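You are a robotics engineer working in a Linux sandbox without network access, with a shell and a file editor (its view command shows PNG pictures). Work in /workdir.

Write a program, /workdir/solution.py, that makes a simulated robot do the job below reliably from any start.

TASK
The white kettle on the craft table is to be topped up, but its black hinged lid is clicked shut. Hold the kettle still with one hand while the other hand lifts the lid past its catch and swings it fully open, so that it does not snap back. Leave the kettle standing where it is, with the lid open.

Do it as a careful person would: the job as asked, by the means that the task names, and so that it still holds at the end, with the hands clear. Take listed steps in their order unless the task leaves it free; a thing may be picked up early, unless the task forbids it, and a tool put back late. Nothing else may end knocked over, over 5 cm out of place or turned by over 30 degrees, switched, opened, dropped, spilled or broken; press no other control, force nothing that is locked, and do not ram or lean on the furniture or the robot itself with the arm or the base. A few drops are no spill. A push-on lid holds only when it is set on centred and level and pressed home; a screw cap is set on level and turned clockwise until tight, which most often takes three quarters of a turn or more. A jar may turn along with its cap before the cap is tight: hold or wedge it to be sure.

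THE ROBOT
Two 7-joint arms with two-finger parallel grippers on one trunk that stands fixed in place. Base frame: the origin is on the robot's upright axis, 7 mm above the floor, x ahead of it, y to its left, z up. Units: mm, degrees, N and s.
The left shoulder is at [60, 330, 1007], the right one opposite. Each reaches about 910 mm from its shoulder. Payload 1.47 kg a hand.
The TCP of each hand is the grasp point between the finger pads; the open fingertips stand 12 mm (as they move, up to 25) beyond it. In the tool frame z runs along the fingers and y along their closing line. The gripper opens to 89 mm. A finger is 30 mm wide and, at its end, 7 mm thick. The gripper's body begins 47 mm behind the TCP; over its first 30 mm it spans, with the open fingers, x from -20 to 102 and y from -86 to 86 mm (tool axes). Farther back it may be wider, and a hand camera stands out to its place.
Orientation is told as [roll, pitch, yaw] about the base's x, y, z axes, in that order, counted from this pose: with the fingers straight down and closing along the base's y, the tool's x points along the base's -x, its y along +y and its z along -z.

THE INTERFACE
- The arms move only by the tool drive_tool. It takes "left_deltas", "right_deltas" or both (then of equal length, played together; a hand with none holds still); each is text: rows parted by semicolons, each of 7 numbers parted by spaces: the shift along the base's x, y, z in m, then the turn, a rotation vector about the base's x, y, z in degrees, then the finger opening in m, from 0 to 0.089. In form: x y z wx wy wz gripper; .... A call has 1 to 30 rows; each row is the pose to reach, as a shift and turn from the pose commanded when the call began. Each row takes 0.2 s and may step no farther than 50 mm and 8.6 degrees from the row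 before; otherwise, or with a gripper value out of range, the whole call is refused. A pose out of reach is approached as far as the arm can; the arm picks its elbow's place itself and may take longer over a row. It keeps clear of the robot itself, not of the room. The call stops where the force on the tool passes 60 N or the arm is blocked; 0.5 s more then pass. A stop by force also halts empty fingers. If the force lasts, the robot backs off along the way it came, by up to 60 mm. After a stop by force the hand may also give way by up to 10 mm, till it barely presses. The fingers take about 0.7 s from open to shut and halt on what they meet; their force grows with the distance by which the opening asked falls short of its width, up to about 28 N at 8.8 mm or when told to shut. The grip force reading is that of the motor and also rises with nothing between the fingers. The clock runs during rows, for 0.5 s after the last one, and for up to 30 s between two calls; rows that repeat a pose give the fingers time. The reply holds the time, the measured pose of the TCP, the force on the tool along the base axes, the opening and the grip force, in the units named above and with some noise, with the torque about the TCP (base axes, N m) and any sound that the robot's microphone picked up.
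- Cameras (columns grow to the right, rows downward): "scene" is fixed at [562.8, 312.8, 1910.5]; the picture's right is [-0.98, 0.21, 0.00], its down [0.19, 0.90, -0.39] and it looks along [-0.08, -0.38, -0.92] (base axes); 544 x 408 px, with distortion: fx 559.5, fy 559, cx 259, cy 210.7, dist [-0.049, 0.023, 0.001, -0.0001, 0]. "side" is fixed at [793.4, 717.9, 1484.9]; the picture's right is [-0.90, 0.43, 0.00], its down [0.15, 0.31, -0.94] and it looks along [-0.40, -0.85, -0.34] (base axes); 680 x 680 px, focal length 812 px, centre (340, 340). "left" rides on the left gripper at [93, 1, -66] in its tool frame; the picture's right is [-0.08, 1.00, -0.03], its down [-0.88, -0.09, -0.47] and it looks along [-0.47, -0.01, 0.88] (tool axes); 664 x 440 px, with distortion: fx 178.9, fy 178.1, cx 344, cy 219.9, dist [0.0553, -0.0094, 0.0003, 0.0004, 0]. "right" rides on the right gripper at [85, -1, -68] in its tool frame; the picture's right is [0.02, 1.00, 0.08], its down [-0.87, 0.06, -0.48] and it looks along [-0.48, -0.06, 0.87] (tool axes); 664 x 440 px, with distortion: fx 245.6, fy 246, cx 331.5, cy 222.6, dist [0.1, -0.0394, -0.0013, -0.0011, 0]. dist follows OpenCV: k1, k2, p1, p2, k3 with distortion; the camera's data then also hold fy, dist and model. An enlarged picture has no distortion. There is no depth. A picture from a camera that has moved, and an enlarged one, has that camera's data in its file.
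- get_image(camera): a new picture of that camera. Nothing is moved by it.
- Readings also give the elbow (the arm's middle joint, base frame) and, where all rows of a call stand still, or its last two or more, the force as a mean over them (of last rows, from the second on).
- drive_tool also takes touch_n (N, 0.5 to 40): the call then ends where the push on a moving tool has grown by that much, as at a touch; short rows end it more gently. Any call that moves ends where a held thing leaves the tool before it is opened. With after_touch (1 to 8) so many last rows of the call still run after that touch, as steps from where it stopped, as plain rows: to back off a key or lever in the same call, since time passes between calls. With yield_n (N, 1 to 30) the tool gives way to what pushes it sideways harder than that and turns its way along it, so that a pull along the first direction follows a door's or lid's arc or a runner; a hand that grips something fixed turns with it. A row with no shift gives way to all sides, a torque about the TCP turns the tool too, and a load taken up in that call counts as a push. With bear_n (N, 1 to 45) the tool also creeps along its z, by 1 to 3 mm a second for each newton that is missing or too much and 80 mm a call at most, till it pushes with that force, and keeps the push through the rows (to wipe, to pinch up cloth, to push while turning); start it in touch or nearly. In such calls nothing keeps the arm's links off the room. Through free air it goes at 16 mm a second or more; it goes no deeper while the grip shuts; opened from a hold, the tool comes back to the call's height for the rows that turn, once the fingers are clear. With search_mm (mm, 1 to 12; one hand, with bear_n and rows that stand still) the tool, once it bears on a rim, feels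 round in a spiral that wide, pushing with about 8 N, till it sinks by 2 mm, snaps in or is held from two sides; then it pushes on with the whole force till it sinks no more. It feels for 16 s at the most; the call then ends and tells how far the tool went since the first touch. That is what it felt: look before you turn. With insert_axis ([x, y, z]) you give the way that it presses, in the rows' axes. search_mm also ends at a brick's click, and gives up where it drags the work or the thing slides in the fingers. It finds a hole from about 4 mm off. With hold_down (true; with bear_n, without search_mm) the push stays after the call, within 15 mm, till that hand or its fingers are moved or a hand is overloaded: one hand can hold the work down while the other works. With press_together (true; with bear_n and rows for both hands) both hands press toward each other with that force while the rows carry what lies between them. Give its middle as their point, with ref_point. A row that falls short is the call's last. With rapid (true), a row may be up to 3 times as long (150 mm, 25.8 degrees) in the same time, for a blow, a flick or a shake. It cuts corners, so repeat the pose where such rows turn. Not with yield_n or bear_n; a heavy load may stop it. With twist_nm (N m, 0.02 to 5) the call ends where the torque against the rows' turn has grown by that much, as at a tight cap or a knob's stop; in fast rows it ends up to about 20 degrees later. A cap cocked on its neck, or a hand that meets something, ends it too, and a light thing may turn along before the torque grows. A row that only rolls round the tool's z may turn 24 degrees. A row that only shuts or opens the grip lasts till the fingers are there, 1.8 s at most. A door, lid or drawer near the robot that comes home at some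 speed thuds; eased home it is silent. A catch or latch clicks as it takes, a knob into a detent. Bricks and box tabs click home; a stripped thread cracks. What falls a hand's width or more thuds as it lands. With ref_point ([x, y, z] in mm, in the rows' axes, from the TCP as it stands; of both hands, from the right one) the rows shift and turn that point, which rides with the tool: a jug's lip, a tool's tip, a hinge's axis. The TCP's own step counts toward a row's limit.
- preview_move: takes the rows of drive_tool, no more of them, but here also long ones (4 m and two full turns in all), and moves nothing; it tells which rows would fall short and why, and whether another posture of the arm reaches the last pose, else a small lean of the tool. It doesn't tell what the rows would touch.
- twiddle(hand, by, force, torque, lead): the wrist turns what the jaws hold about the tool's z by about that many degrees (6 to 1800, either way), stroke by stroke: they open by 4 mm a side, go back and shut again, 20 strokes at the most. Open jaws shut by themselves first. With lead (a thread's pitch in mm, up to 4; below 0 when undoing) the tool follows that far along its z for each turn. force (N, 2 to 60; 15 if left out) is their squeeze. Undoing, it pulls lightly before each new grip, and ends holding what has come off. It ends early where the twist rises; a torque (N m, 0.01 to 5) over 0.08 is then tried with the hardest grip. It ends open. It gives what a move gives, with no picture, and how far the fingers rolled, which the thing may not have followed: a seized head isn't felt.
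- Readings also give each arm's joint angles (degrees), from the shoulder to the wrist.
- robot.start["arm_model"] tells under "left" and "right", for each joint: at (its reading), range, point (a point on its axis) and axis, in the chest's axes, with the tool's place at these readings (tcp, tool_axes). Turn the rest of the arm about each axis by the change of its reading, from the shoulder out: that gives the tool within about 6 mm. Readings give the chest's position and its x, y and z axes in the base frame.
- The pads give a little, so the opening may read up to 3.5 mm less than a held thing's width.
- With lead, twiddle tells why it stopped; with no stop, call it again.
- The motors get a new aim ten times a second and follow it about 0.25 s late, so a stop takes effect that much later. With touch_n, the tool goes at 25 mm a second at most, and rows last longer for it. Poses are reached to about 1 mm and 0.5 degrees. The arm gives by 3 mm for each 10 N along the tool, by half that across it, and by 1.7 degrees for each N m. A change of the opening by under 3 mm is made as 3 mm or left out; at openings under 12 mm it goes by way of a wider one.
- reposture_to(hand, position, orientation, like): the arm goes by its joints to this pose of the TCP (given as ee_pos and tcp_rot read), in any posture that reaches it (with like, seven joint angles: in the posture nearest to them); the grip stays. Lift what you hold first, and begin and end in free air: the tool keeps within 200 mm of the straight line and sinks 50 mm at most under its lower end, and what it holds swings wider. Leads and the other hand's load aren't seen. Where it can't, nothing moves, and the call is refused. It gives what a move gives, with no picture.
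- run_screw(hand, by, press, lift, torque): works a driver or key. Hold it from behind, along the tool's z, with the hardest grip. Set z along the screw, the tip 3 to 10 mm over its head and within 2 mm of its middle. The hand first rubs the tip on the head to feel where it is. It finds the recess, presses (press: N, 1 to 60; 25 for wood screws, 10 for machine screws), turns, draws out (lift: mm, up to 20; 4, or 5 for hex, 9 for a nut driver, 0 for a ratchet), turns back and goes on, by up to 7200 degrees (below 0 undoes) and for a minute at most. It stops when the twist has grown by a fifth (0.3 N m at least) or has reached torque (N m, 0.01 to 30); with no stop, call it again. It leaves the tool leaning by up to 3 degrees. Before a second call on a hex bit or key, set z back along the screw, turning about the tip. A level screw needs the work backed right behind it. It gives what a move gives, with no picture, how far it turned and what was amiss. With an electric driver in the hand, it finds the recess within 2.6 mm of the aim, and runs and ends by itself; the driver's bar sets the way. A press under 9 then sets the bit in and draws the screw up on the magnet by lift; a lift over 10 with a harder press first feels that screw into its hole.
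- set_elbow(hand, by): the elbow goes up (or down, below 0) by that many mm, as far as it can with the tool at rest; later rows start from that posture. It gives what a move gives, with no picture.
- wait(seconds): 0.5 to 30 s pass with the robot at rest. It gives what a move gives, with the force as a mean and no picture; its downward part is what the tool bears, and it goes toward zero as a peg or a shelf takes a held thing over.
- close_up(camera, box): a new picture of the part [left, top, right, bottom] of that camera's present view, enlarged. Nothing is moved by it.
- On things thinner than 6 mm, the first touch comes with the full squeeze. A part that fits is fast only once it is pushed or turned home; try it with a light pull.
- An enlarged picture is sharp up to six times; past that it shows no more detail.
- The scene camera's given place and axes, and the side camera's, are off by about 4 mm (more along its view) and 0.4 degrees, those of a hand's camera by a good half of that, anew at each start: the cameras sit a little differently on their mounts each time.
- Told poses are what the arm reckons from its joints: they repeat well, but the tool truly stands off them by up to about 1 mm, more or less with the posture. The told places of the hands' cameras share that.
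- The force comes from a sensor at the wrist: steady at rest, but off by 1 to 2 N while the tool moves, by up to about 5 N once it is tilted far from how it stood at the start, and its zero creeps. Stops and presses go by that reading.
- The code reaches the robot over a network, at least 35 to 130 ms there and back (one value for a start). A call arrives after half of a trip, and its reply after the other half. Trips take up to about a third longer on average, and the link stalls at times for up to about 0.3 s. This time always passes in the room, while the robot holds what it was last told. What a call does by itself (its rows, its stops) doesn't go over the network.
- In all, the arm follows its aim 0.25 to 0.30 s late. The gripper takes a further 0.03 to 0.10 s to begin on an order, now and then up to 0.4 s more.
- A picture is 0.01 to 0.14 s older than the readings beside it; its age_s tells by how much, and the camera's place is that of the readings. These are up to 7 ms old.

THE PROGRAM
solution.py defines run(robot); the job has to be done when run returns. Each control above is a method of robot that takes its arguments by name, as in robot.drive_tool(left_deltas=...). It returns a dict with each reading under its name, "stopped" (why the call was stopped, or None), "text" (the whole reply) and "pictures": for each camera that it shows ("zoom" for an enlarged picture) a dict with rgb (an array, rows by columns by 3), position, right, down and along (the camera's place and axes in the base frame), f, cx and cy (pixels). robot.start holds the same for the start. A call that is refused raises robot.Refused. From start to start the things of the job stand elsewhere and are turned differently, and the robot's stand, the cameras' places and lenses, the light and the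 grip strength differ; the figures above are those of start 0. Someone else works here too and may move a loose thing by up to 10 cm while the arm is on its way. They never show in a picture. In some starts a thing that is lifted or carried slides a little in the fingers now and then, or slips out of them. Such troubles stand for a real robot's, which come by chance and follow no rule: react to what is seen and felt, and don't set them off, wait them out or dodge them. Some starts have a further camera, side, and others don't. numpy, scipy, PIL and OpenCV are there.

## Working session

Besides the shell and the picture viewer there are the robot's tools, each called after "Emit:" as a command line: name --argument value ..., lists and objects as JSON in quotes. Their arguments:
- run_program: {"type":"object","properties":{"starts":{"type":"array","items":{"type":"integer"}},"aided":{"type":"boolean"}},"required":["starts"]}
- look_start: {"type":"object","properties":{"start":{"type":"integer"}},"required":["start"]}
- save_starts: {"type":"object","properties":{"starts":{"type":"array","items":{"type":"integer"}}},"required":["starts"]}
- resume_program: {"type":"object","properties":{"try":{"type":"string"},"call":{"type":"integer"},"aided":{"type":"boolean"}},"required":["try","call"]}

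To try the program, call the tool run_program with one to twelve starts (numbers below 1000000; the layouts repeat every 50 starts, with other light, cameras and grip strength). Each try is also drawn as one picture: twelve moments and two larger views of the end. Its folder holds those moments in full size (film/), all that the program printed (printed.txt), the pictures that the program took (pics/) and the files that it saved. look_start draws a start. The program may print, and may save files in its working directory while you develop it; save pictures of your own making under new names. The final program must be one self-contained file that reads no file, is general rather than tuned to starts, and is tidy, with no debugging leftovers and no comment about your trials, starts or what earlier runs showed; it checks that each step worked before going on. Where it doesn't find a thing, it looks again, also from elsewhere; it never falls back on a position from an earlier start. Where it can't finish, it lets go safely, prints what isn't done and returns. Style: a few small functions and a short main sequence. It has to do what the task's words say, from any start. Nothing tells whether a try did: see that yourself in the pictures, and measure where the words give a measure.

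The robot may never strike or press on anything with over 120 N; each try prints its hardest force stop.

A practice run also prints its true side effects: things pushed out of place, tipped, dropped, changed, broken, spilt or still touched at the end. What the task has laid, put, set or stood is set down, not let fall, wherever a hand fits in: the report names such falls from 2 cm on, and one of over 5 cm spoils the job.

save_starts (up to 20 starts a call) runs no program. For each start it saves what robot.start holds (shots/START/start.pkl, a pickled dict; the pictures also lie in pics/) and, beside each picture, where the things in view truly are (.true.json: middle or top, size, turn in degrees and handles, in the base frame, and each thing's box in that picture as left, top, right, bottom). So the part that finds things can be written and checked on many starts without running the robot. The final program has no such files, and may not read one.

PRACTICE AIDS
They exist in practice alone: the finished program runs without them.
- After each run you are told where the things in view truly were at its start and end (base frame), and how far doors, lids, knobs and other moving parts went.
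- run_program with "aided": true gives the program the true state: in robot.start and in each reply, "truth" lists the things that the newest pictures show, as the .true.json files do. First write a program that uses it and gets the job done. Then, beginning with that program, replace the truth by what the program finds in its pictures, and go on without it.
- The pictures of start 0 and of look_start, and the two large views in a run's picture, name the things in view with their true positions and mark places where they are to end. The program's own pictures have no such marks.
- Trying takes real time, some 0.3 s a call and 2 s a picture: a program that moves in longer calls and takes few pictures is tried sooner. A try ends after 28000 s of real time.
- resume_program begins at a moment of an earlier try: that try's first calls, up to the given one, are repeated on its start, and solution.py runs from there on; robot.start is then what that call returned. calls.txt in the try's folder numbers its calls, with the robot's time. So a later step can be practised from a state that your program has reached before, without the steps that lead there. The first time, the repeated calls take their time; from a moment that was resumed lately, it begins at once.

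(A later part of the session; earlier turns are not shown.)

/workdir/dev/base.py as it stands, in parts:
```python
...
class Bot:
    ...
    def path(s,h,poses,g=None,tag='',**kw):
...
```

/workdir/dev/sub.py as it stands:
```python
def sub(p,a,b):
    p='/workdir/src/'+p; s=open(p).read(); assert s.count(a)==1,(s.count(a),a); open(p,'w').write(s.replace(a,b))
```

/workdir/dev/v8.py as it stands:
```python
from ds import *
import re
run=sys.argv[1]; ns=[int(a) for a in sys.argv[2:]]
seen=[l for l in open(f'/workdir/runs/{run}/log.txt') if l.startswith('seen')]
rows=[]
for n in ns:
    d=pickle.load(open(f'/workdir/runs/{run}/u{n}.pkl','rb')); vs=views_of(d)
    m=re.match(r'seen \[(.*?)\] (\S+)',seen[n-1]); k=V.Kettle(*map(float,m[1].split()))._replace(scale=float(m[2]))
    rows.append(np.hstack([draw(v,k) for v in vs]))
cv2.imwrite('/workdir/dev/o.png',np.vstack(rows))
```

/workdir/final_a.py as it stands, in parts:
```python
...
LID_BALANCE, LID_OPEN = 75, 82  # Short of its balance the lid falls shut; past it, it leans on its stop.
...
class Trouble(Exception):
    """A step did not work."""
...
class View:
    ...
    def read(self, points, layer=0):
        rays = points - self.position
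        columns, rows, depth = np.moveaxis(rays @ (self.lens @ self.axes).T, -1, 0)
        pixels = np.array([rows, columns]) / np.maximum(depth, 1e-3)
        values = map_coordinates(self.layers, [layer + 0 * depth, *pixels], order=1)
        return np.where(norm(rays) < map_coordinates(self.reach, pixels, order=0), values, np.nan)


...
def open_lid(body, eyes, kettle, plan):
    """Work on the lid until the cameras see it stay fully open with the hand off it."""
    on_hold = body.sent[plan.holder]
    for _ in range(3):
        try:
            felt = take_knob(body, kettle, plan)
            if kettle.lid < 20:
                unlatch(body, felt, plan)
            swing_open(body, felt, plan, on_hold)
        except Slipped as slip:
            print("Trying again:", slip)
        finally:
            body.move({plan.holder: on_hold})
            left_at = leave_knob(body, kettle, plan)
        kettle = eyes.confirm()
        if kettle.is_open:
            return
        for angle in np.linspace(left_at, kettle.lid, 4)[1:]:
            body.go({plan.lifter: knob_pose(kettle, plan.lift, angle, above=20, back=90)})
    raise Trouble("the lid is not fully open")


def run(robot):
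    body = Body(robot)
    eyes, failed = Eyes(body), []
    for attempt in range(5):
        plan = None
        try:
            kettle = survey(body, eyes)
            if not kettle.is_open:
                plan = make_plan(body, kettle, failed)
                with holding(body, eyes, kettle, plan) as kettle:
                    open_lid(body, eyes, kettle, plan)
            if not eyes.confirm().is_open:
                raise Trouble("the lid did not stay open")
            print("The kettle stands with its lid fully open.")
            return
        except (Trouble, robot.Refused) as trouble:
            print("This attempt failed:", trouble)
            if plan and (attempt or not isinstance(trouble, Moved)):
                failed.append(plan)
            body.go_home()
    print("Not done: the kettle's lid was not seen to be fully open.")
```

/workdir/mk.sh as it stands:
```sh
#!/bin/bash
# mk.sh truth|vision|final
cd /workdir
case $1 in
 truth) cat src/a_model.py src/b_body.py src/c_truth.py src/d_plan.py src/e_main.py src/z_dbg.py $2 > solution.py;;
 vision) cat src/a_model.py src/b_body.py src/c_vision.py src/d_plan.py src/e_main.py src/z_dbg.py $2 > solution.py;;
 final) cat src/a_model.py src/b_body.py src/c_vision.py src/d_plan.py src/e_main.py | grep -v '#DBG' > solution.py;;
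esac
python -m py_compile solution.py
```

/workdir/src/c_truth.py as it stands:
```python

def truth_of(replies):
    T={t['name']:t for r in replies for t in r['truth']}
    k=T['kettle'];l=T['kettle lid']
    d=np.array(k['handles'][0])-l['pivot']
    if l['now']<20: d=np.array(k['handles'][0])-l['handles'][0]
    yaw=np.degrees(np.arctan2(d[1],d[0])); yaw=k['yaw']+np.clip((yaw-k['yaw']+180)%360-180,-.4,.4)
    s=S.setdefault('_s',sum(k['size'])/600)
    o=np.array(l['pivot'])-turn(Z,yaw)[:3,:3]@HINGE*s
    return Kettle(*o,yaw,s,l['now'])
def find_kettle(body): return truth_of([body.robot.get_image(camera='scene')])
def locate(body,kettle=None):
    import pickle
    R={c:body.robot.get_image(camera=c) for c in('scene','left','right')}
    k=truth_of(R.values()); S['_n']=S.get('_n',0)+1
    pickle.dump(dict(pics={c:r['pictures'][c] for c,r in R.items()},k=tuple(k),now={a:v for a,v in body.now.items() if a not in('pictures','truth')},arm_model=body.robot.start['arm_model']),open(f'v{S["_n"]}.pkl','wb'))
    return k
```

Emit:
run_program --starts '[30,31,32,33,34,35,36,37,38,39]'

```text
start 30: the program ran to its end; ended at 89 s after 63 calls; force stops 0; side effects: none; picture: runs/043_start30/film.png
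truly, at the start (base frame, mm): kettle middle [661.0, -172.0, 979.0], turned 149.0 degrees; kettle lid middle [685.0, -187.0, 1083.0], turned to -0.0 degrees (shut 0.0, open 82.0)
truly, at the end (base frame, mm): kettle middle [659.0, -171.0, 979.0], turned 150.0 degrees; kettle lid middle [639.0, -160.0, 1142.0], turned to 81.9 degrees (shut 0.0, open 82.0); kettle switch middle [687.0, -73.0, 901.0], turned to 0.0 degrees (shut 0.0, open 14.0); wide flat glue brush middle [851.0, 17.0, 885.0], turned 77.0 degrees
truly, parts that move: kettle lid turns from 0 (shut) to 82 (open) degrees: -0 at the start, -0 to 82 on the way, 81.9 at the end; kettle switch turns from 0 (shut) to 14 (open) degrees: -0 at the start, -0 to -0 on the way, 0 at the end; heat tool switch slides from 0 (shut) to 9 (open) mm: 0 at the start, 0 to 0 on the way, 0 at the end
The kettle stands with its lid fully open.

start 31: the program ran to its end; ended at 75 s after 57 calls; force stops 0; side effects: none; picture: runs/043_start31/film.png
truly, at the start (base frame, mm): kettle middle [668.0, -43.0, 905.0], turned -68.0 degrees; kettle lid middle [658.0, -19.0, 999.0], turned to -0.0 degrees (shut 0.0, open 82.0)
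truly, at the end (base frame, mm): kettle middle [668.0, -43.0, 905.0], turned -68.0 degrees; kettle lid middle [676.0, -61.0, 1053.0], turned to 81.8 degrees (shut 0.0, open 82.0); kettle switch middle [592.0, -98.0, 834.0], turned to 0.0 degrees (shut 0.0, open 14.0); dark blue felt squeegee middle [919.0, -251.0, 815.0], turned -113.0 degrees; round paint brush middle [962.0, -187.0, 820.0], turned -15.0 degrees; wide flat glue brush middle [870.0, 75.0, 819.0], turned 62.0 degrees; white tea mug middle [1079.0, -181.0, 868.0], turned -117.0 degrees; paint stir stick middle [1044.0, -107.0, 815.0], turned -97.0 degrees
truly, parts that move: kettle lid turns from 0 (shut) to 82 (open) degrees: -0 at the start, -0 to 82 on the way, 81.8 at the end; kettle switch turns from 0 (shut) to 14 (open) degrees: -0 at the start, -0 to -0 on the way, 0 at the end
The kettle stands with its lid fully open.

start 32: the program ran to its end; ended at 82 s after 56 calls; force stops 0; side effects: none; picture: runs/043_start32/film.png
truly, at the start (base frame, mm): kettle middle [662.0, -291.0, 1013.0], turned 32.0 degrees; kettle lid middle [637.0, -307.0, 1121.0], turned to -0.0 degrees (shut 0.0, open 82.0)
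truly, at the end (base frame, mm): kettle middle [663.0, -290.0, 1013.0], turned 33.0 degrees; kettle lid middle [682.0, -277.0, 1182.0], turned to 81.9 degrees (shut 0.0, open 82.0); kettle switch middle [740.0, -363.0, 932.0], turned to 0.0 degrees (shut 0.0, open 14.0); short speckled paper offcut middle [1034.0, -270.0, 909.0], its own corners [[1054.0, -326.0, 909.0], [1028.0, -228.0, 909.0], [1013.0, -216.0, 909.0], [1042.0, -329.0, 909.0]], 100% lying open
truly, parts that move: kettle lid turns from 0 (shut) to 82 (open) degrees: -0 at the start, -0 to 82 on the way, 81.9 at the end; kettle switch turns from 0 (shut) to 14 (open) degrees: -0 at the start, -0 to -0 on the way, 0 at the end
The kettle stands with its lid fully open.

start 33: the program ran to its end; ended at 82 s after 61 calls; force stops 0; side effects: none; picture: runs/043_start33/film.png
truly, at the start (base frame, mm): kettle middle [582.0, 1.0, 987.0], turned -71.0 degrees; kettle lid middle [573.0, 29.0, 1091.0], turned to -0.0 degrees (shut 0.0, open 82.0); kettle switch middle [496.0, -55.0, 908.0], turned to -0.0 degrees (shut 0.0, open 14.0)
truly, at the end (base frame, mm): kettle middle [582.0, 1.0, 987.0], turned -71.0 degrees; kettle lid middle [590.0, -20.0, 1151.0], turned to 81.8 degrees (shut 0.0, open 82.0); kettle switch middle [496.0, -55.0, 908.0], turned to 0.0 degrees (shut 0.0, open 14.0); dark blue felt squeegee middle [855.0, -191.0, 888.0], turned -105.0 degrees; round paint brush middle [929.0, -151.0, 893.0], turned -10.0 degrees; wide flat glue brush middle [854.0, 106.0, 892.0], turned 45.0 degrees
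truly, parts that move: kettle lid turns from 0 (shut) to 82 (open) degrees: -0 at the start, -0 to 82 on the way, 81.8 at the end; kettle switch turns from 0 (shut) to 14 (open) degrees: -0 at the start, -0 to -0 on the way, 0 at the end
The kettle stands with its lid fully open.

start 34: the program ran to its end; ended at 81 s after 63 calls; force stops 0; side effects: none; picture: runs/043_start34/film.png
truly, at the start (base frame, mm): kettle middle [622.0, 10.0, 920.0], turned -48.0 degrees; kettle lid middle [605.0, 30.0, 1016.0], turned to -0.0 degrees (shut 0.0, open 82.0)
truly, at the end (base frame, mm): kettle middle [622.0, 10.0, 920.0], turned -48.0 degrees; kettle lid middle [637.0, -6.0, 1071.0], turned to 82.0 degrees (shut 0.0, open 82.0); kettle switch middle [569.0, -69.0, 847.0], turned to 0.0 degrees (shut 0.0, open 14.0); dark blue felt squeegee middle [907.0, -253.0, 829.0], turned -66.0 degrees; round paint brush middle [922.0, -175.0, 833.0], turned -13.0 degrees; wide flat glue brush middle [792.0, 129.0, 832.0], turned -6.0 degrees
truly, parts that move: kettle lid turns from 0 (shut) to 82 (open) degrees: -0 at the start, -0 to 82 on the way, 82 at the end; kettle switch turns from 0 (shut) to 14 (open) degrees: -0 at the start, -0 to -0 on the way, 0 at the end
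The kettle stands with its lid fully open.

start 35: the program ran to its end; ended at 158 s after 112 calls; force stops 0; side effects: none; picture: runs/043_start35/film.png
truly, at the start (base frame, mm): kettle middle [625.0, 5.0, 926.0], turned 111.0 degrees; kettle lid middle [634.0, -20.0, 1023.0], turned to -0.0 degrees (shut 0.0, open 82.0)
truly, at the end (base frame, mm): kettle middle [621.0, 7.0, 926.0], turned 113.0 degrees; kettle lid middle [613.0, 26.0, 1078.0], turned to 82.0 degrees (shut 0.0, open 82.0); kettle switch middle [697.0, 64.0, 853.0], turned to 0.0 degrees (shut 0.0, open 14.0); wide flat glue brush middle [808.0, -4.0, 838.0], turned 64.0 degrees; dark blue felt squeegee middle [829.0, -382.0, 835.0], turned -154.0 degrees
truly, parts that move: kettle lid turns from 0 (shut) to 82 (open) degrees: -0 at the start, -0 to 82 on the way, 82 at the end; kettle switch turns from 0 (shut) to 14 (open) degrees: -0 at the start, -0 to -0 on the way, 0 at the end
This attempt failed: the lid is not fully open
The kettle stands with its lid fully open.

start 36: the program ran to its end; ended at 79 s after 58 calls; force stops 0; side effects: none; picture: runs/043_start36/film.png
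truly, at the start (base frame, mm): kettle middle [658.0, -283.0, 1010.0], turned -86.0 degrees; kettle lid middle [657.0, -253.0, 1116.0], turned to -0.0 degrees (shut 0.0, open 82.0)
truly, at the end (base frame, mm): kettle middle [659.0, -282.0, 1010.0], turned -87.0 degrees; kettle lid middle [661.0, -305.0, 1177.0], turned to 82.0 degrees (shut 0.0, open 82.0); kettle switch middle [559.0, -313.0, 930.0], turned to 0.0 degrees (shut 0.0, open 14.0); wide flat glue brush middle [896.0, 33.0, 913.0], turned 80.0 degrees; heat tool plug middle [920.0, -742.0, 983.0], turned -179.0 degrees; dark blue felt squeegee middle [998.0, -343.0, 909.0], turned -71.0 degrees
truly, parts that move: kettle lid turns from 0 (shut) to 82 (open) degrees: -0 at the start, -0 to 82 on the way, 82 at the end; kettle switch turns from 0 (shut) to 14 (open) degrees: -0 at the start, -0 to -0 on the way, 0 at the end
The kettle stands with its lid fully open.

start 37: the program ran to its end; ended at 84 s after 58 calls; force stops 0; side effects: none; picture: runs/043_start37/film.png
truly, at the start (base frame, mm): kettle middle [610.0, 94.0, 1002.0], turned -91.0 degrees; kettle lid middle [611.0, 123.0, 1107.0], turned to -0.0 degrees (shut 0.0, open 82.0); kettle switch middle [509.0, 70.0, 923.0], turned to -0.0 degrees (shut 0.0, open 14.0)
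truly, at the end (base frame, mm): kettle middle [610.0, 89.0, 1002.0], turned -90.0 degrees; kettle lid middle [611.0, 66.0, 1167.0], turned to 81.9 degrees (shut 0.0, open 82.0); kettle switch middle [510.0, 64.0, 923.0], turned to 0.0 degrees (shut 0.0, open 14.0)
truly, parts that move: kettle lid turns from 0 (shut) to 82 (open) degrees: -0 at the start, -0 to 82 on the way, 81.9 at the end; kettle switch turns from 0 (shut) to 14 (open) degrees: -0 at the start, -0 to -0 on the way, 0 at the end
The kettle stands with its lid fully open.

start 38: the program ran to its end; ended at 85 s after 60 calls; force stops 0; side effects: none; picture: runs/043_start38/film.png
truly, at the start (base frame, mm): kettle middle [719.0, -200.0, 1007.0], turned 102.0 degrees; kettle lid middle [724.0, -228.0, 1112.0], turned to -0.0 degrees (shut 0.0, open 82.0)
truly, at the end (base frame, mm): kettle middle [719.0, -198.0, 1007.0], turned 101.0 degrees; kettle lid middle [714.0, -176.0, 1172.0], turned to 82.0 degrees (shut 0.0, open 82.0); kettle switch middle [814.0, -154.0, 927.0], turned to 0.0 degrees (shut 0.0, open 14.0)
truly, parts that move: kettle lid turns from 0 (shut) to 82 (open) degrees: -0 at the start, -0 to 82 on the way, 82 at the end; kettle switch turns from 0 (shut) to 14 (open) degrees: -0 at the start, -0 to -0 on the way, 0 at the end
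The kettle stands with its lid fully open.

start 39: the program ran to its end; ended at 79 s after 57 calls; force stops 0; side effects: none; picture: runs/043_start39/film.png
truly, at the start (base frame, mm): kettle middle [680.0, -113.0, 910.0], turned -65.0 degrees; kettle lid middle [670.0, -89.0, 1006.0], turned to -0.0 degrees (shut 0.0, open 82.0)
truly, at the end (base frame, mm): kettle middle [680.0, -112.0, 910.0], turned -66.0 degrees; kettle lid middle [689.0, -131.0, 1060.0], turned to 82.0 degrees (shut 0.0, open 82.0); kettle switch middle [606.0, -170.0, 838.0], turned to 0.0 degrees (shut 0.0, open 14.0); dark blue felt squeegee middle [870.0, -292.0, 820.0], turned -78.0 degrees; round paint brush middle [915.0, -207.0, 825.0], turned -18.0 degrees; steel teaspoon middle [1029.0, -223.0, 885.0], turned -106.0 degrees; craft heat tool middle [947.0, -476.0, 842.0], turned 178.0 degrees; white tea mug middle [1050.0, -205.0, 874.0], turned -92.0 degrees; paint stir stick middle [1004.0, -121.0, 819.0], turned -111.0 degrees; wide flat glue brush middle [875.0, 46.0, 823.0], turned 61.0 degrees; heat tool plug middle [837.0, -655.0, 886.0], turned 178.0 degrees; paint bottle cap middle [1112.0, -289.0, 904.0], turned 160.0 degrees
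truly, parts that move: kettle lid turns from 0 (shut) to 82 (open) degrees: -0 at the start, -0 to 82 on the way, 82 at the end; kettle switch turns from 0 (shut) to 14 (open) degrees: -0 at the start, -0 to -0 on the way, 0 at the end
The kettle stands with its lid fully open.
```

View /workdir/runs/043_start35/film.png

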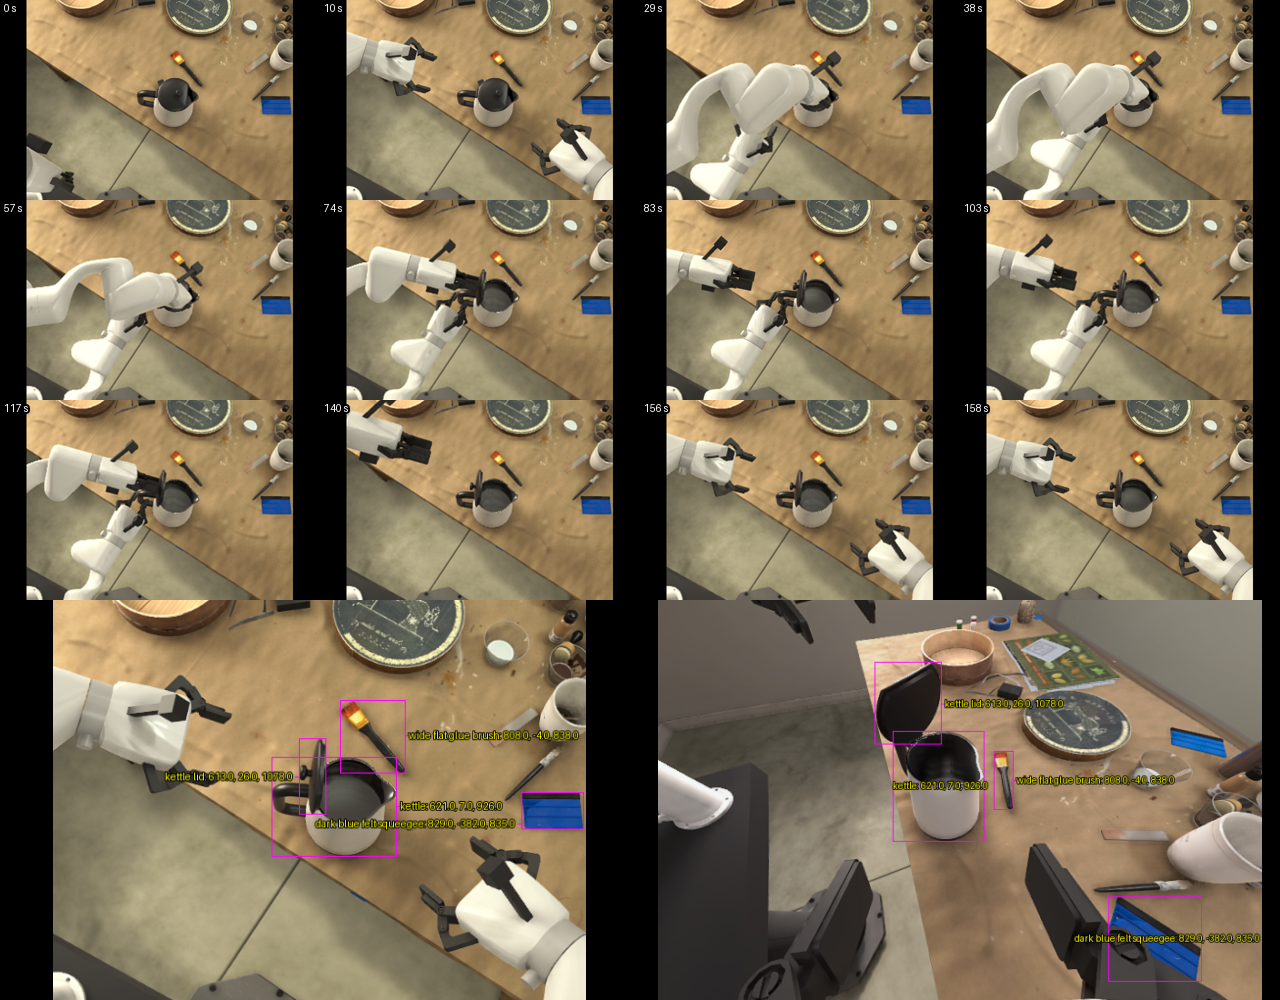

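```bash
cd /workdir && ls runs/043_start35/pics | grep png | tr '\n' ' '; ./mk.sh vision && echo built
```

```text
000_left.png 000_right.png 000_scene.png 000_side.png 001_scene.png 002_left.png 003_right.png 007_scene.png 008_left.png 009_right.png 016_scene.png 017_left.png 018_right.png 022_scene.png 023_left.png 024_right.png 064_scene.png 065_left.png 066_right.png 084_scene.png 085_left.png 086_right.png 103_scene.png 104_left.png 105_right.png 120_scene.png 121_left.png 122_right.png 126_scene.png 127_left.png 128_right.png 129_scene.png 130_left.png 131_right.png built
```

Emit:
run_program --starts '[35]' --aided true

```text
start 35: the program ran to its end; ended at 155 s after 114 calls; force stops 0; side effects: none; picture: runs/044_start35/film.png
truly, at the start (base frame, mm): kettle middle [625.0, 5.0, 926.0], turned 111.0 degrees; kettle lid middle [634.0, -20.0, 1023.0], turned to -0.0 degrees (shut 0.0, open 82.0)
truly, at the end (base frame, mm): kettle middle [623.0, 7.0, 926.0], turned 113.0 degrees; kettle lid middle [614.0, 26.0, 1078.0], turned to 82.0 degrees (shut 0.0, open 82.0); kettle switch middle [699.0, 64.0, 853.0], turned to 0.0 degrees (shut 0.0, open 14.0); wide flat glue brush middle [808.0, -4.0, 838.0], turned 64.0 degrees; dark blue felt squeegee middle [829.0, -382.0, 835.0], turned -154.0 degrees
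truly, parts that move: kettle lid turns from 0 (shut) to 82 (open) degrees: -0 at the start, -0 to 82 on the way, 82 at the end; kettle switch turns from 0 (shut) to 14 (open) degrees: -0 at the start, -0 to -0 on the way, 0 at the end
This attempt failed: the lid is not fully open
The kettle stands with its lid fully open.
{'see': [89, 84, 73, 75, 57, 58, 63, 90, 86, 86], 'pv': 2, 'plan': ['r[245  5 36][240 65 95]c9'], 'w': [41.9, 22.7, 22.4, 22.4], 'touch': -1.9, 'str': 15, 'tau': 1.18, 'stop': 76, 'lid': 73.6, '!!': 1}
```

```bash
cd /workdir && cp final_a.py /tmp/keep.py; grep -E '^(seen| s|grip)' runs/044_start35/log.txt | cut -c1-150; cd dev; python v8.py 044_start35 5 7
```

```text
seen [637.6 -24.8 824.6 111.    0.9   0. ] 0.9248874495213375 [78.7 92.4 94.8  0. ] [74.4 93.2 95.7  8.3]
seen [634.8 -23.4 830.8 111.1   0.9   0. ] 0.9174127372712859 [72.7 85.7 93.8  0. ] [46.9 88.6 93.6 17.8]
seen [635.4 -23.5 830.5 111.7   0.9   0. ] 0.9171077693473106 [59.2 70.2 90.4  0. ] [40.4 74.2 89.3  0.9]
grip right 41.9 23.8 [-1.3  1.9 -0.2]
seen [635.2 -23.3 830.5 110.2   0.9   0. ] 0.91737371146186 [62.9 74.5 88.   0. ] [33.1 77.5 88.  10. ]
grip left 22.7 27.3 [-1.1 -2.4  1.9]
 s 17 -0.7 [ 2.9 -0.7 -1.6] [0. 0. 0.] [-1.7  0.4  0.2] 22.4
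 s 29 -1.2 [ 2.8 -0.8  0.3] [0. 0. 0.] [-2.5 -0.6 -0.1] 22.4
 s 41 -1.2 [ 3.7 -1.2 -0.1] [0. 0. 0.] [-3.   0.5  0. ] 22.4
 s 53 -1.2 [ 3.4 -0.7  0.7] [ 0.  -0.1  0.2] [-2.9 -0.2  0. ] 22.4
 s 65 -0.3 [ 3.6 -0.9  0.8] [ 0.1 -0.2  0.4] [-2.7  0.1  0.1] 22.4
 s 74 -2.1 [ 3.  -0.3  1.2] [ 0.1 -0.2  0.6] [-2.9  0.4  0.2] 22.4
 s 76 -1.7 [ 3.5 -0.8  0. ] [ 0.1 -0.2  0.6] [-2.4  0.6  0.2] 22.4
 s 78 -1.9 [ 3.3 -0.9  0.8] [ 0.1 -0.2  0.8] [-2.4  0.   0.1] 22.4
 s 80 1.5 [ 2.7 -0.8  1.1] [ 0.1 -0.2  1. ] [-2.5  0.8  0.1] 22.4
seen [634.2 -24.2 830.9 109.9   0.9  73.8] 0.9187859278438715 [28.  55.4 72.3  0. ] [46.6 56.1 69.6 37. ]
grip left 22.4 27.9 [-2.  -4.3  0.8]
 s 74 -0.1 [-0.2 -1.1 -0.2] [0. 0. 0.] [-2.   0.6 -2.6] 22.4
 s 76 3.5 [-3.1 -1.3  1.4] [0. 0. 0.] [-2.4  1.4 -1.6] 22.4
seen [633.7 -24.8 831.1 109.7   0.9  73.7] 0.9195831031150218 [27.8 59.6 75.4  0. ] [43.1 63.1 68.2 45.4]
grip left 22.4 28.1 [-0.8 -3.7  1. ]
 s 74 -0.1 [-0.4 -0.6 -0.1] [0. 0. 0.] [-1.4  0.7 -2.2] 22.4
 s 76 3.6 [-3.5 -1.6  1.5] [0. 0. 0.] [-2.2  1.6 -1.8] 22.4
seen [633.7 -24.6 831.1 109.9   0.9  73.6] 0.9200415764655706 [27.6 65.7 82.3  0. ] [46.6 63.2 78.9 40.4]
seen [636.1 -22.3 825.6 112.2   0.9  79.3] 0.922659331249286 [58.5 91.4 95.3  0. ] [82.3 93.2 95.7 57.2]
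seen [633.5 -20.2 830.9 112.5   0.9  80.4] 0.9166001955906954 [37.9 81.3 90.9  0. ] [77.9 86.9 91.8 85.2]
seen [633.6 -20.2 830.9 112.6   0.9  80.6] 0.9168984066115177 [41.3 79.8 90.9  0. ] [77.9 86.7 92.1 83.7]
```

View /workdir/dev/o.png

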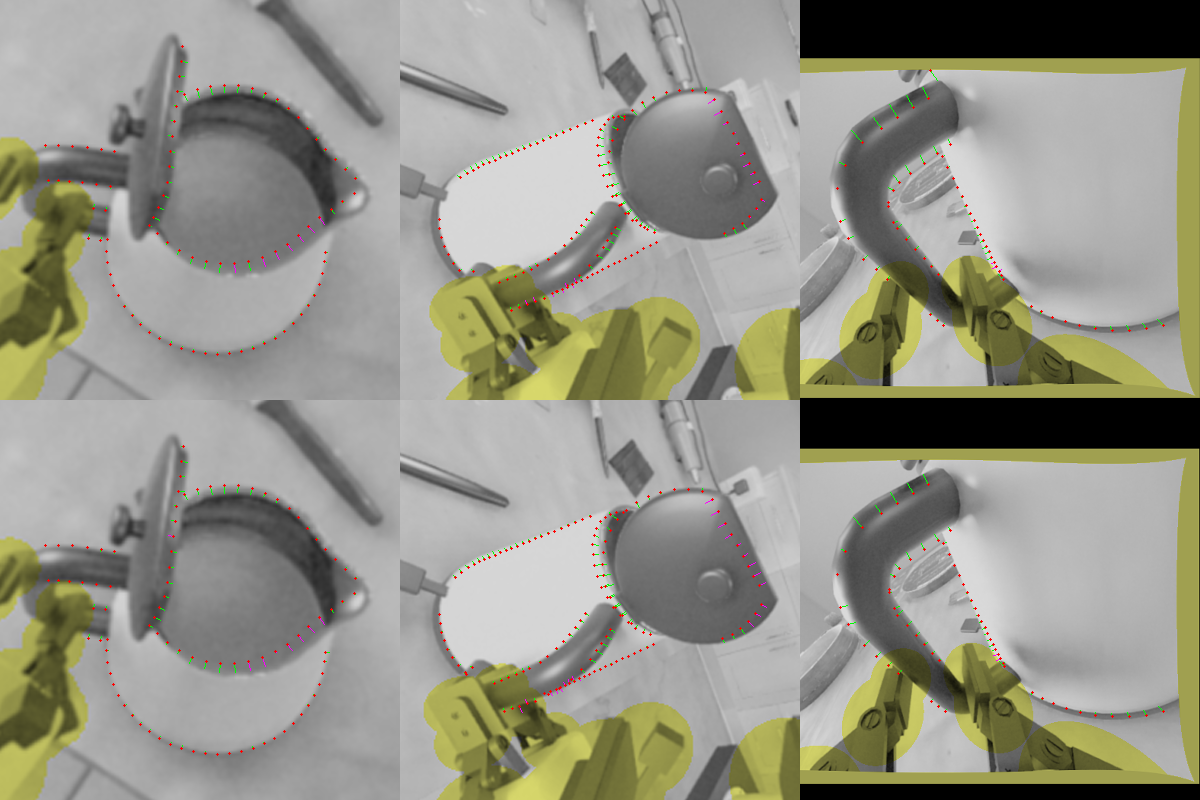

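```bash
cd /workdir && python - <<'EOF'
import sys; sys.path.insert(0,'dev')
from sub import sub
sub('e_main.py','''        if kettle.is_open:
            return
''','''        if kettle.lid > LID_BALANCE - 15:  # While the kettle is held, the lid's angle is seen only roughly.
            return
''')
sub('e_main.py','see it stay fully open with the hand off it','see it stay up with the hand off it')
sub('e_main.py','raise Trouble("the lid is not fully open")','raise Trouble("the lid keeps falling shut")')
sub('e_main.py','raise Trouble("the lid did not stay open")','raise Trouble("the lid does not look fully open")')
EOF
./mk.sh final && python - <<'EOF'
s=open('/workdir/solution.py').read()
print('\n\n\n\n' in s, 'DBG' in s, 'truth' in s, len(s.split('\n')), max(map(len,s.split('\n'))))
import solution
EOF
diff final_a.py solution.py; cp solution.py final_b.py; md5sum solution.py
```

```text
False False False 842 119
800c800
<     """Work on the lid until the cameras see it stay fully open with the hand off it."""
---
>     """Work on the lid until the cameras see it stay up with the hand off it."""
814c814
<         if kettle.is_open:
---
>         if kettle.lid > LID_BALANCE - 15:  # While the kettle is held, the lid's angle is seen only roughly.
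818c818
<     raise Trouble("the lid is not fully open")
---
>     raise Trouble("the lid keeps falling shut")
833c833
<                 raise Trouble("the lid did not stay open")
---
>                 raise Trouble("the lid does not look fully open")
b28d19e066a9cbbb88064b4d3ddbec20  solution.py
```

Emit:
run_program --starts '[35,40,41,42,43,44,45,46,47,48,49]'

```text
start 35: the program ran to its end; ended at 89 s after 62 calls; force stops 0; side effects: none; picture: runs/045_start35/film.png
truly, at the start (base frame, mm): kettle middle [625.0, 5.0, 926.0], turned 111.0 degrees; kettle lid middle [634.0, -20.0, 1023.0], turned to -0.0 degrees (shut 0.0, open 82.0)
truly, at the end (base frame, mm): kettle middle [624.0, 4.0, 926.0], turned 112.0 degrees; kettle lid middle [616.0, 24.0, 1078.0], turned to 82.0 degrees (shut 0.0, open 82.0); kettle switch middle [701.0, 60.0, 853.0], turned to 0.0 degrees (shut 0.0, open 14.0); wide flat glue brush middle [808.0, -4.0, 838.0], turned 64.0 degrees
truly, parts that move: kettle lid turns from 0 (shut) to 82 (open) degrees: -0 at the start, -0 to 82 on the way, 82 at the end; kettle switch turns from 0 (shut) to 14 (open) degrees: -0 at the start, -0 to -0 on the way, 0 at the end
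The kettle stands with its lid fully open.

start 40: the program ran to its end; ended at 83 s after 62 calls; force stops 0; side effects: none; picture: runs/045_start40/film.png
truly, at the start (base frame, mm): kettle middle [685.0, -182.0, 915.0], turned 97.0 degrees; kettle lid middle [687.0, -209.0, 1011.0], turned to -0.0 degrees (shut 0.0, open 82.0)
truly, at the end (base frame, mm): kettle middle [688.0, -182.0, 915.0], turned 98.0 degrees; kettle lid middle [685.0, -161.0, 1065.0], turned to 82.0 degrees (shut 0.0, open 82.0); kettle switch middle [775.0, -146.0, 843.0], turned to 0.0 degrees (shut 0.0, open 14.0); wide flat glue brush middle [829.0, 40.0, 828.0], turned 28.0 degrees; round paint brush middle [886.0, -221.0, 829.0], turned -18.0 degrees
truly, parts that move: kettle lid turns from 0 (shut) to 82 (open) degrees: -0 at the start, -0 to 82 on the way, 82 at the end; kettle switch turns from 0 (shut) to 14 (open) degrees: 0 at the start, 0 to 0 on the way, 0 at the end; heat tool switch slides from 0 (shut) to 9 (open) mm: 0 at the start, 0 to 0 on the way, 0 at the end
The kettle stands with its lid fully open.

start 41: the program ran to its end; ended at 91 s after 65 calls; force stops 0; side effects: none; picture: runs/045_start41/film.png
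truly, at the start (base frame, mm): kettle middle [677.0, -89.0, 1015.0], turned -109.0 degrees; kettle lid middle [687.0, -61.0, 1123.0], turned to -0.0 degrees (shut 0.0, open 82.0)
truly, at the end (base frame, mm): kettle middle [676.0, -90.0, 1015.0], turned -110.0 degrees; kettle lid middle [669.0, -112.0, 1185.0], turned to 82.0 degrees (shut 0.0, open 82.0); kettle switch middle [571.0, -78.0, 934.0], turned to 0.0 degrees (shut 0.0, open 14.0)
truly, parts that move: kettle lid turns from 0 (shut) to 82 (open) degrees: -0 at the start, -0 to 82 on the way, 82 at the end; kettle switch turns from 0 (shut) to 14 (open) degrees: -0 at the start, -0 to -0 on the way, 0 at the end
The kettle stands with its lid fully open.

start 42: the program ran to its end; ended at 87 s after 62 calls; force stops 0; side effects: none; picture: runs/045_start42/film.png
truly, at the start (base frame, mm): kettle middle [606.0, 132.0, 935.0], turned -121.0 degrees; kettle lid middle [621.0, 155.0, 1033.0], turned to -0.0 degrees (shut 0.0, open 82.0)
truly, at the end (base frame, mm): kettle middle [606.0, 132.0, 935.0], turned -121.0 degrees; kettle lid middle [596.0, 113.0, 1090.0], turned to 81.8 degrees (shut 0.0, open 82.0); kettle switch middle [514.0, 161.0, 861.0], turned to 0.0 degrees (shut 0.0, open 14.0); wide flat glue brush middle [850.0, 110.0, 846.0], turned 85.0 degrees
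truly, parts that move: kettle lid turns from 0 (shut) to 82 (open) degrees: -0 at the start, -0 to 82 on the way, 81.8 at the end; kettle switch turns from 0 (shut) to 14 (open) degrees: -0 at the start, -0 to -0 on the way, 0 at the end
The kettle stands with its lid fully open.

start 43: the program ran to its end; ended at 80 s after 60 calls; force stops 0; side effects: none; picture: runs/045_start43/film.png
truly, at the start (base frame, mm): kettle middle [596.0, -60.0, 941.0], turned 72.0 degrees; kettle lid middle [587.0, -86.0, 1039.0], turned to -0.0 degrees (shut 0.0, open 82.0)
truly, at the end (base frame, mm): kettle middle [595.0, -60.0, 941.0], turned 72.0 degrees; kettle lid middle [602.0, -39.0, 1095.0], turned to 81.9 degrees (shut 0.0, open 82.0); kettle switch middle [692.0, -67.0, 867.0], turned to 0.0 degrees (shut 0.0, open 14.0); wide flat glue brush middle [861.0, 31.0, 851.0], turned 10.0 degrees; dark blue felt squeegee middle [814.0, -267.0, 848.0], turned -141.0 degrees; round paint brush middle [885.0, -212.0, 852.0], turned -18.0 degrees
truly, parts that move: kettle lid turns from 0 (shut) to 82 (open) degrees: -0 at the start, -0 to 82 on the way, 81.9 at the end; kettle switch turns from 0 (shut) to 14 (open) degrees: -0 at the start, -0 to -0 on the way, 0 at the end
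The kettle stands with its lid fully open.

start 44: the program ran to its end; ended at 89 s after 60 calls; force stops 0; side effects: none; picture: runs/045_start44/film.png
truly, at the start (base frame, mm): kettle middle [682.0, 117.0, 992.0], turned -162.0 degrees; kettle lid middle [710.0, 125.0, 1098.0], turned to -0.0 degrees (shut 0.0, open 82.0)
truly, at the end (base frame, mm): kettle middle [680.0, 118.0, 992.0], turned -162.0 degrees; kettle lid middle [658.0, 110.0, 1158.0], turned to 82.0 degrees (shut 0.0, open 82.0); kettle switch middle [624.0, 206.0, 913.0], turned to 0.0 degrees (shut 0.0, open 14.0)
truly, parts that move: kettle lid turns from 0 (shut) to 82 (open) degrees: -0 at the start, -0 to 82 on the way, 82 at the end; kettle switch turns from 0 (shut) to 14 (open) degrees: -0 at the start, -0 to -0 on the way, 0 at the end
The kettle stands with its lid fully open.

start 45: the program ran to its end; ended at 90 s after 66 calls; force stops 0; side effects: none; picture: runs/045_start45/film.png
truly, at the start (base frame, mm): kettle middle [651.0, 8.0, 920.0], turned 161.0 degrees; kettle lid middle [676.0, -1.0, 1017.0], turned to -0.0 degrees (shut 0.0, open 82.0)
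truly, at the end (base frame, mm): kettle middle [649.0, 7.0, 920.0], turned 160.0 degrees; kettle lid middle [629.0, 13.0, 1073.0], turned to 82.0 degrees (shut 0.0, open 82.0); kettle switch middle [659.0, 102.0, 847.0], turned to 0.0 degrees (shut 0.0, open 14.0); wide flat glue brush middle [845.0, -10.0, 832.0], turned 49.0 degrees
truly, parts that move: kettle lid turns from 0 (shut) to 82 (open) degrees: -0 at the start, -0 to 82 on the way, 82 at the end; kettle switch turns from 0 (shut) to 14 (open) degrees: -0 at the start, -0 to -0 on the way, 0 at the end
The kettle stands with its lid fully open.

start 46: the program ran to its end; ended at 75 s after 57 calls; force stops 0; side effects: none; picture: runs/045_start46/film.png
truly, at the start (base frame, mm): kettle middle [679.0, 95.0, 998.0], turned -22.0 degrees; kettle lid middle [652.0, 106.0, 1102.0], turned to -0.0 degrees (shut 0.0, open 82.0)
truly, at the end (base frame, mm): kettle middle [680.0, 93.0, 998.0], turned -23.0 degrees; kettle lid middle [701.0, 85.0, 1162.0], turned to 81.8 degrees (shut 0.0, open 82.0); kettle switch middle [664.0, -8.0, 919.0], turned to 0.0 degrees (shut 0.0, open 14.0); wide flat glue brush middle [909.0, 70.0, 903.0], turned 41.0 degrees; dark blue felt squeegee middle [933.0, -278.0, 899.0], turned -122.0 degrees; round paint brush middle [1000.0, -193.0, 904.0], turned -13.0 degrees
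truly, parts that move: kettle lid turns from 0 (shut) to 82 (open) degrees: -0 at the start, -0 to 82 on the way, 81.8 at the end; kettle switch turns from 0 (shut) to 14 (open) degrees: -0 at the start, -0 to -0 on the way, 0 at the end
The kettle stands with its lid fully open.

start 47: the program ran to its end; ended at 76 s after 57 calls; force stops 0; side effects: none; picture: runs/045_start47/film.png
truly, at the start (base frame, mm): kettle middle [717.0, -204.0, 926.0], turned -62.0 degrees; kettle lid middle [705.0, -180.0, 1024.0], turned to -0.0 degrees (shut 0.0, open 82.0)
truly, at the end (base frame, mm): kettle middle [717.0, -204.0, 926.0], turned -62.0 degrees; kettle lid middle [727.0, -223.0, 1079.0], turned to 81.8 degrees (shut 0.0, open 82.0); kettle switch middle [645.0, -268.0, 853.0], turned to 0.0 degrees (shut 0.0, open 14.0); dark blue felt squeegee middle [868.0, -285.0, 834.0], turned -144.0 degrees; round paint brush middle [959.0, -244.0, 839.0], turned -20.0 degrees; heat tool switch middle [1004.0, -521.0, 886.0], slid to 0.0 (shut 0.0, open 9.0); craft heat tool middle [982.0, -520.0, 857.0], turned 176.0 degrees; heat tool plug middle [864.0, -699.0, 901.0], turned 176.0 degrees; wide flat glue brush middle [914.0, 100.0, 838.0], turned -15.0 degrees
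truly, parts that move: kettle lid turns from 0 (shut) to 82 (open) degrees: -0 at the start, -0 to 82 on the way, 81.8 at the end; kettle switch turns from 0 (shut) to 14 (open) degrees: -0 at the start, -0 to -0 on the way, 0 at the end; heat tool switch slides from 0 (shut) to 9 (open) mm: 0 at the start, 0 to 0 on the way, 0 at the end
The kettle stands with its lid fully open.

start 48: the program ran to its end; ended at 85 s after 64 calls; force stops 0; side effects: none; picture: runs/045_start48/film.png
truly, at the start (base frame, mm): kettle middle [608.0, 114.0, 1013.0], turned 136.0 degrees; kettle lid middle [629.0, 93.0, 1119.0], turned to -0.0 degrees (shut 0.0, open 82.0)
truly, at the end (base frame, mm): kettle middle [607.0, 114.0, 1013.0], turned 136.0 degrees; kettle lid middle [591.0, 129.0, 1180.0], turned to 81.9 degrees (shut 0.0, open 82.0); kettle switch middle [660.0, 204.0, 933.0], turned to 0.0 degrees (shut 0.0, open 14.0)
truly, parts that move: kettle lid turns from 0 (shut) to 82 (open) degrees: -0 at the start, -0 to 82 on the way, 81.9 at the end; kettle switch turns from 0 (shut) to 14 (open) degrees: -0 at the start, -0 to -0 on the way, 0 at the end
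The kettle stands with its lid fully open.

start 49: the program ran to its end; ended at 89 s after 65 calls; force stops 0; side effects: none; picture: runs/045_start49/film.png
truly, at the start (base frame, mm): kettle middle [570.0, -207.0, 895.0], turned -120.0 degrees; kettle lid middle [584.0, -185.0, 990.0], turned to -0.0 degrees (shut 0.0, open 82.0); kettle switch middle [481.0, -181.0, 824.0], turned to -0.0 degrees (shut 0.0, open 14.0)
truly, at the end (base frame, mm): kettle middle [570.0, -207.0, 895.0], turned -122.0 degrees; kettle lid middle [560.0, -225.0, 1043.0], turned to 81.8 degrees (shut 0.0, open 82.0); kettle switch middle [481.0, -179.0, 824.0], turned to 0.0 degrees (shut 0.0, open 14.0); dark blue felt squeegee middle [797.0, -269.0, 806.0], turned -98.0 degrees; heat tool plug middle [774.0, -668.0, 871.0], turned 176.0 degrees; heat tool switch middle [909.0, -496.0, 856.0], slid to 0.0 (shut 0.0, open 8.0); round paint brush middle [865.0, -226.0, 810.0], turned -19.0 degrees; craft heat tool middle [887.0, -494.0, 828.0], turned 176.0 degrees
truly, parts that move: kettle lid turns from 0 (shut) to 82 (open) degrees: -0 at the start, -0 to 82 on the way, 81.8 at the end; kettle switch turns from 0 (shut) to 14 (open) degrees: -0 at the start, -0 to -0 on the way, 0 at the end; heat tool switch slides from 0 (shut) to 8 (open) mm: 0 at the start, 0 to 0 on the way, 0 at the end
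The kettle stands with its lid fully open.
```

View /workdir/runs/045_start46/film.png

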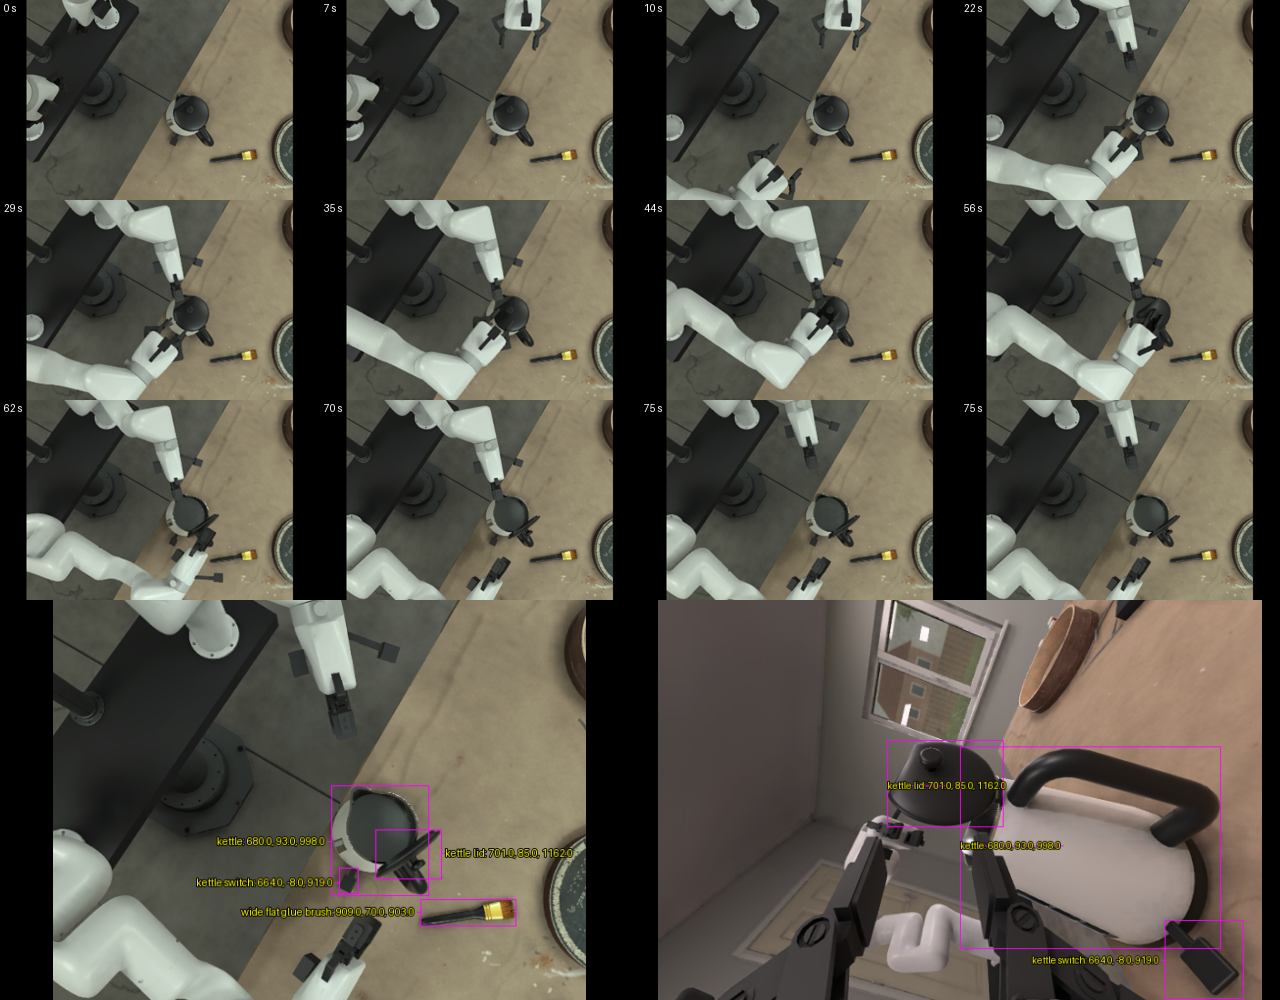

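```bash
cd /workdir && md5sum solution.py runs/045_start49/solution.py && grep -n '#' solution.py | grep -v '# ---' | cut -c1-150
```

```text
b28d19e066a9cbbb88064b4d3ddbec20  solution.py
b28d19e066a9cbbb88064b4d3ddbec20  runs/045_start49/solution.py
24:# The kettle's shape at scale 1, in its own axes.
33:LID_BALANCE, LID_OPEN = 75, 82  # Short of its balance the lid falls shut; past it, it leans on its stop.
37:BAR_SKEW = 36  # A grip this far askew jams the handle's bar between the edges of the pads.
39:# Balls that cover the gripper behind its fingertips: x, y, z, radius, and growth of y with the opening.
43:RADII = np.r_[GRIPPER[:, 3], [65] * 8]  # The gripper's, five along the forearm, three along the upper arm.
363:# Variances of the kettle's values and of each camera's shift and turn: at first, and added between two looks.
383:        self.layers = layers.transpose(2, 0, 1)[:2]  # Brightness, and whiteness against the brown table.
553:# Holds are heading, dip and roll in the kettle's axes; lifts are heading, first and last dip in the lid's.
573:    dip = first_dip + (last_dip - first_dip) * np.clip((angle - 10) / 60, 0, 1)  # The knob swivels between the pads.
617:    firmness = np.interp(abs(heading - 180), [5, 25, 45, 55], [14, 17, 32, 36])  # Held from behind, the bar pivots.
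762:        if angle > kettle.lid + 8.5:  # The knob rises under load, so it is the whole kettle that tips.
814:        if kettle.lid > LID_BALANCE - 15:  # While the kettle is held, the lid's angle is seen only roughly.
```

```bash
cd /workdir && md5sum solution.py final_b.py && python -c "import ast;ast.parse(open('solution.py').read());print('parses')" && grep -nE "truth|open\(|imwrite|pickle|np\.load|np\.save" solution.py; wc -l solution.py
```

```text
b28d19e066a9cbbb88064b4d3ddbec20  solution.py
b28d19e066a9cbbb88064b4d3ddbec20  final_b.py
parses
131:    def is_open(self):
768:def swing_open(body, kettle, plan, on_hold):
807:            swing_open(body, felt, plan, on_hold)
841 solution.py
```

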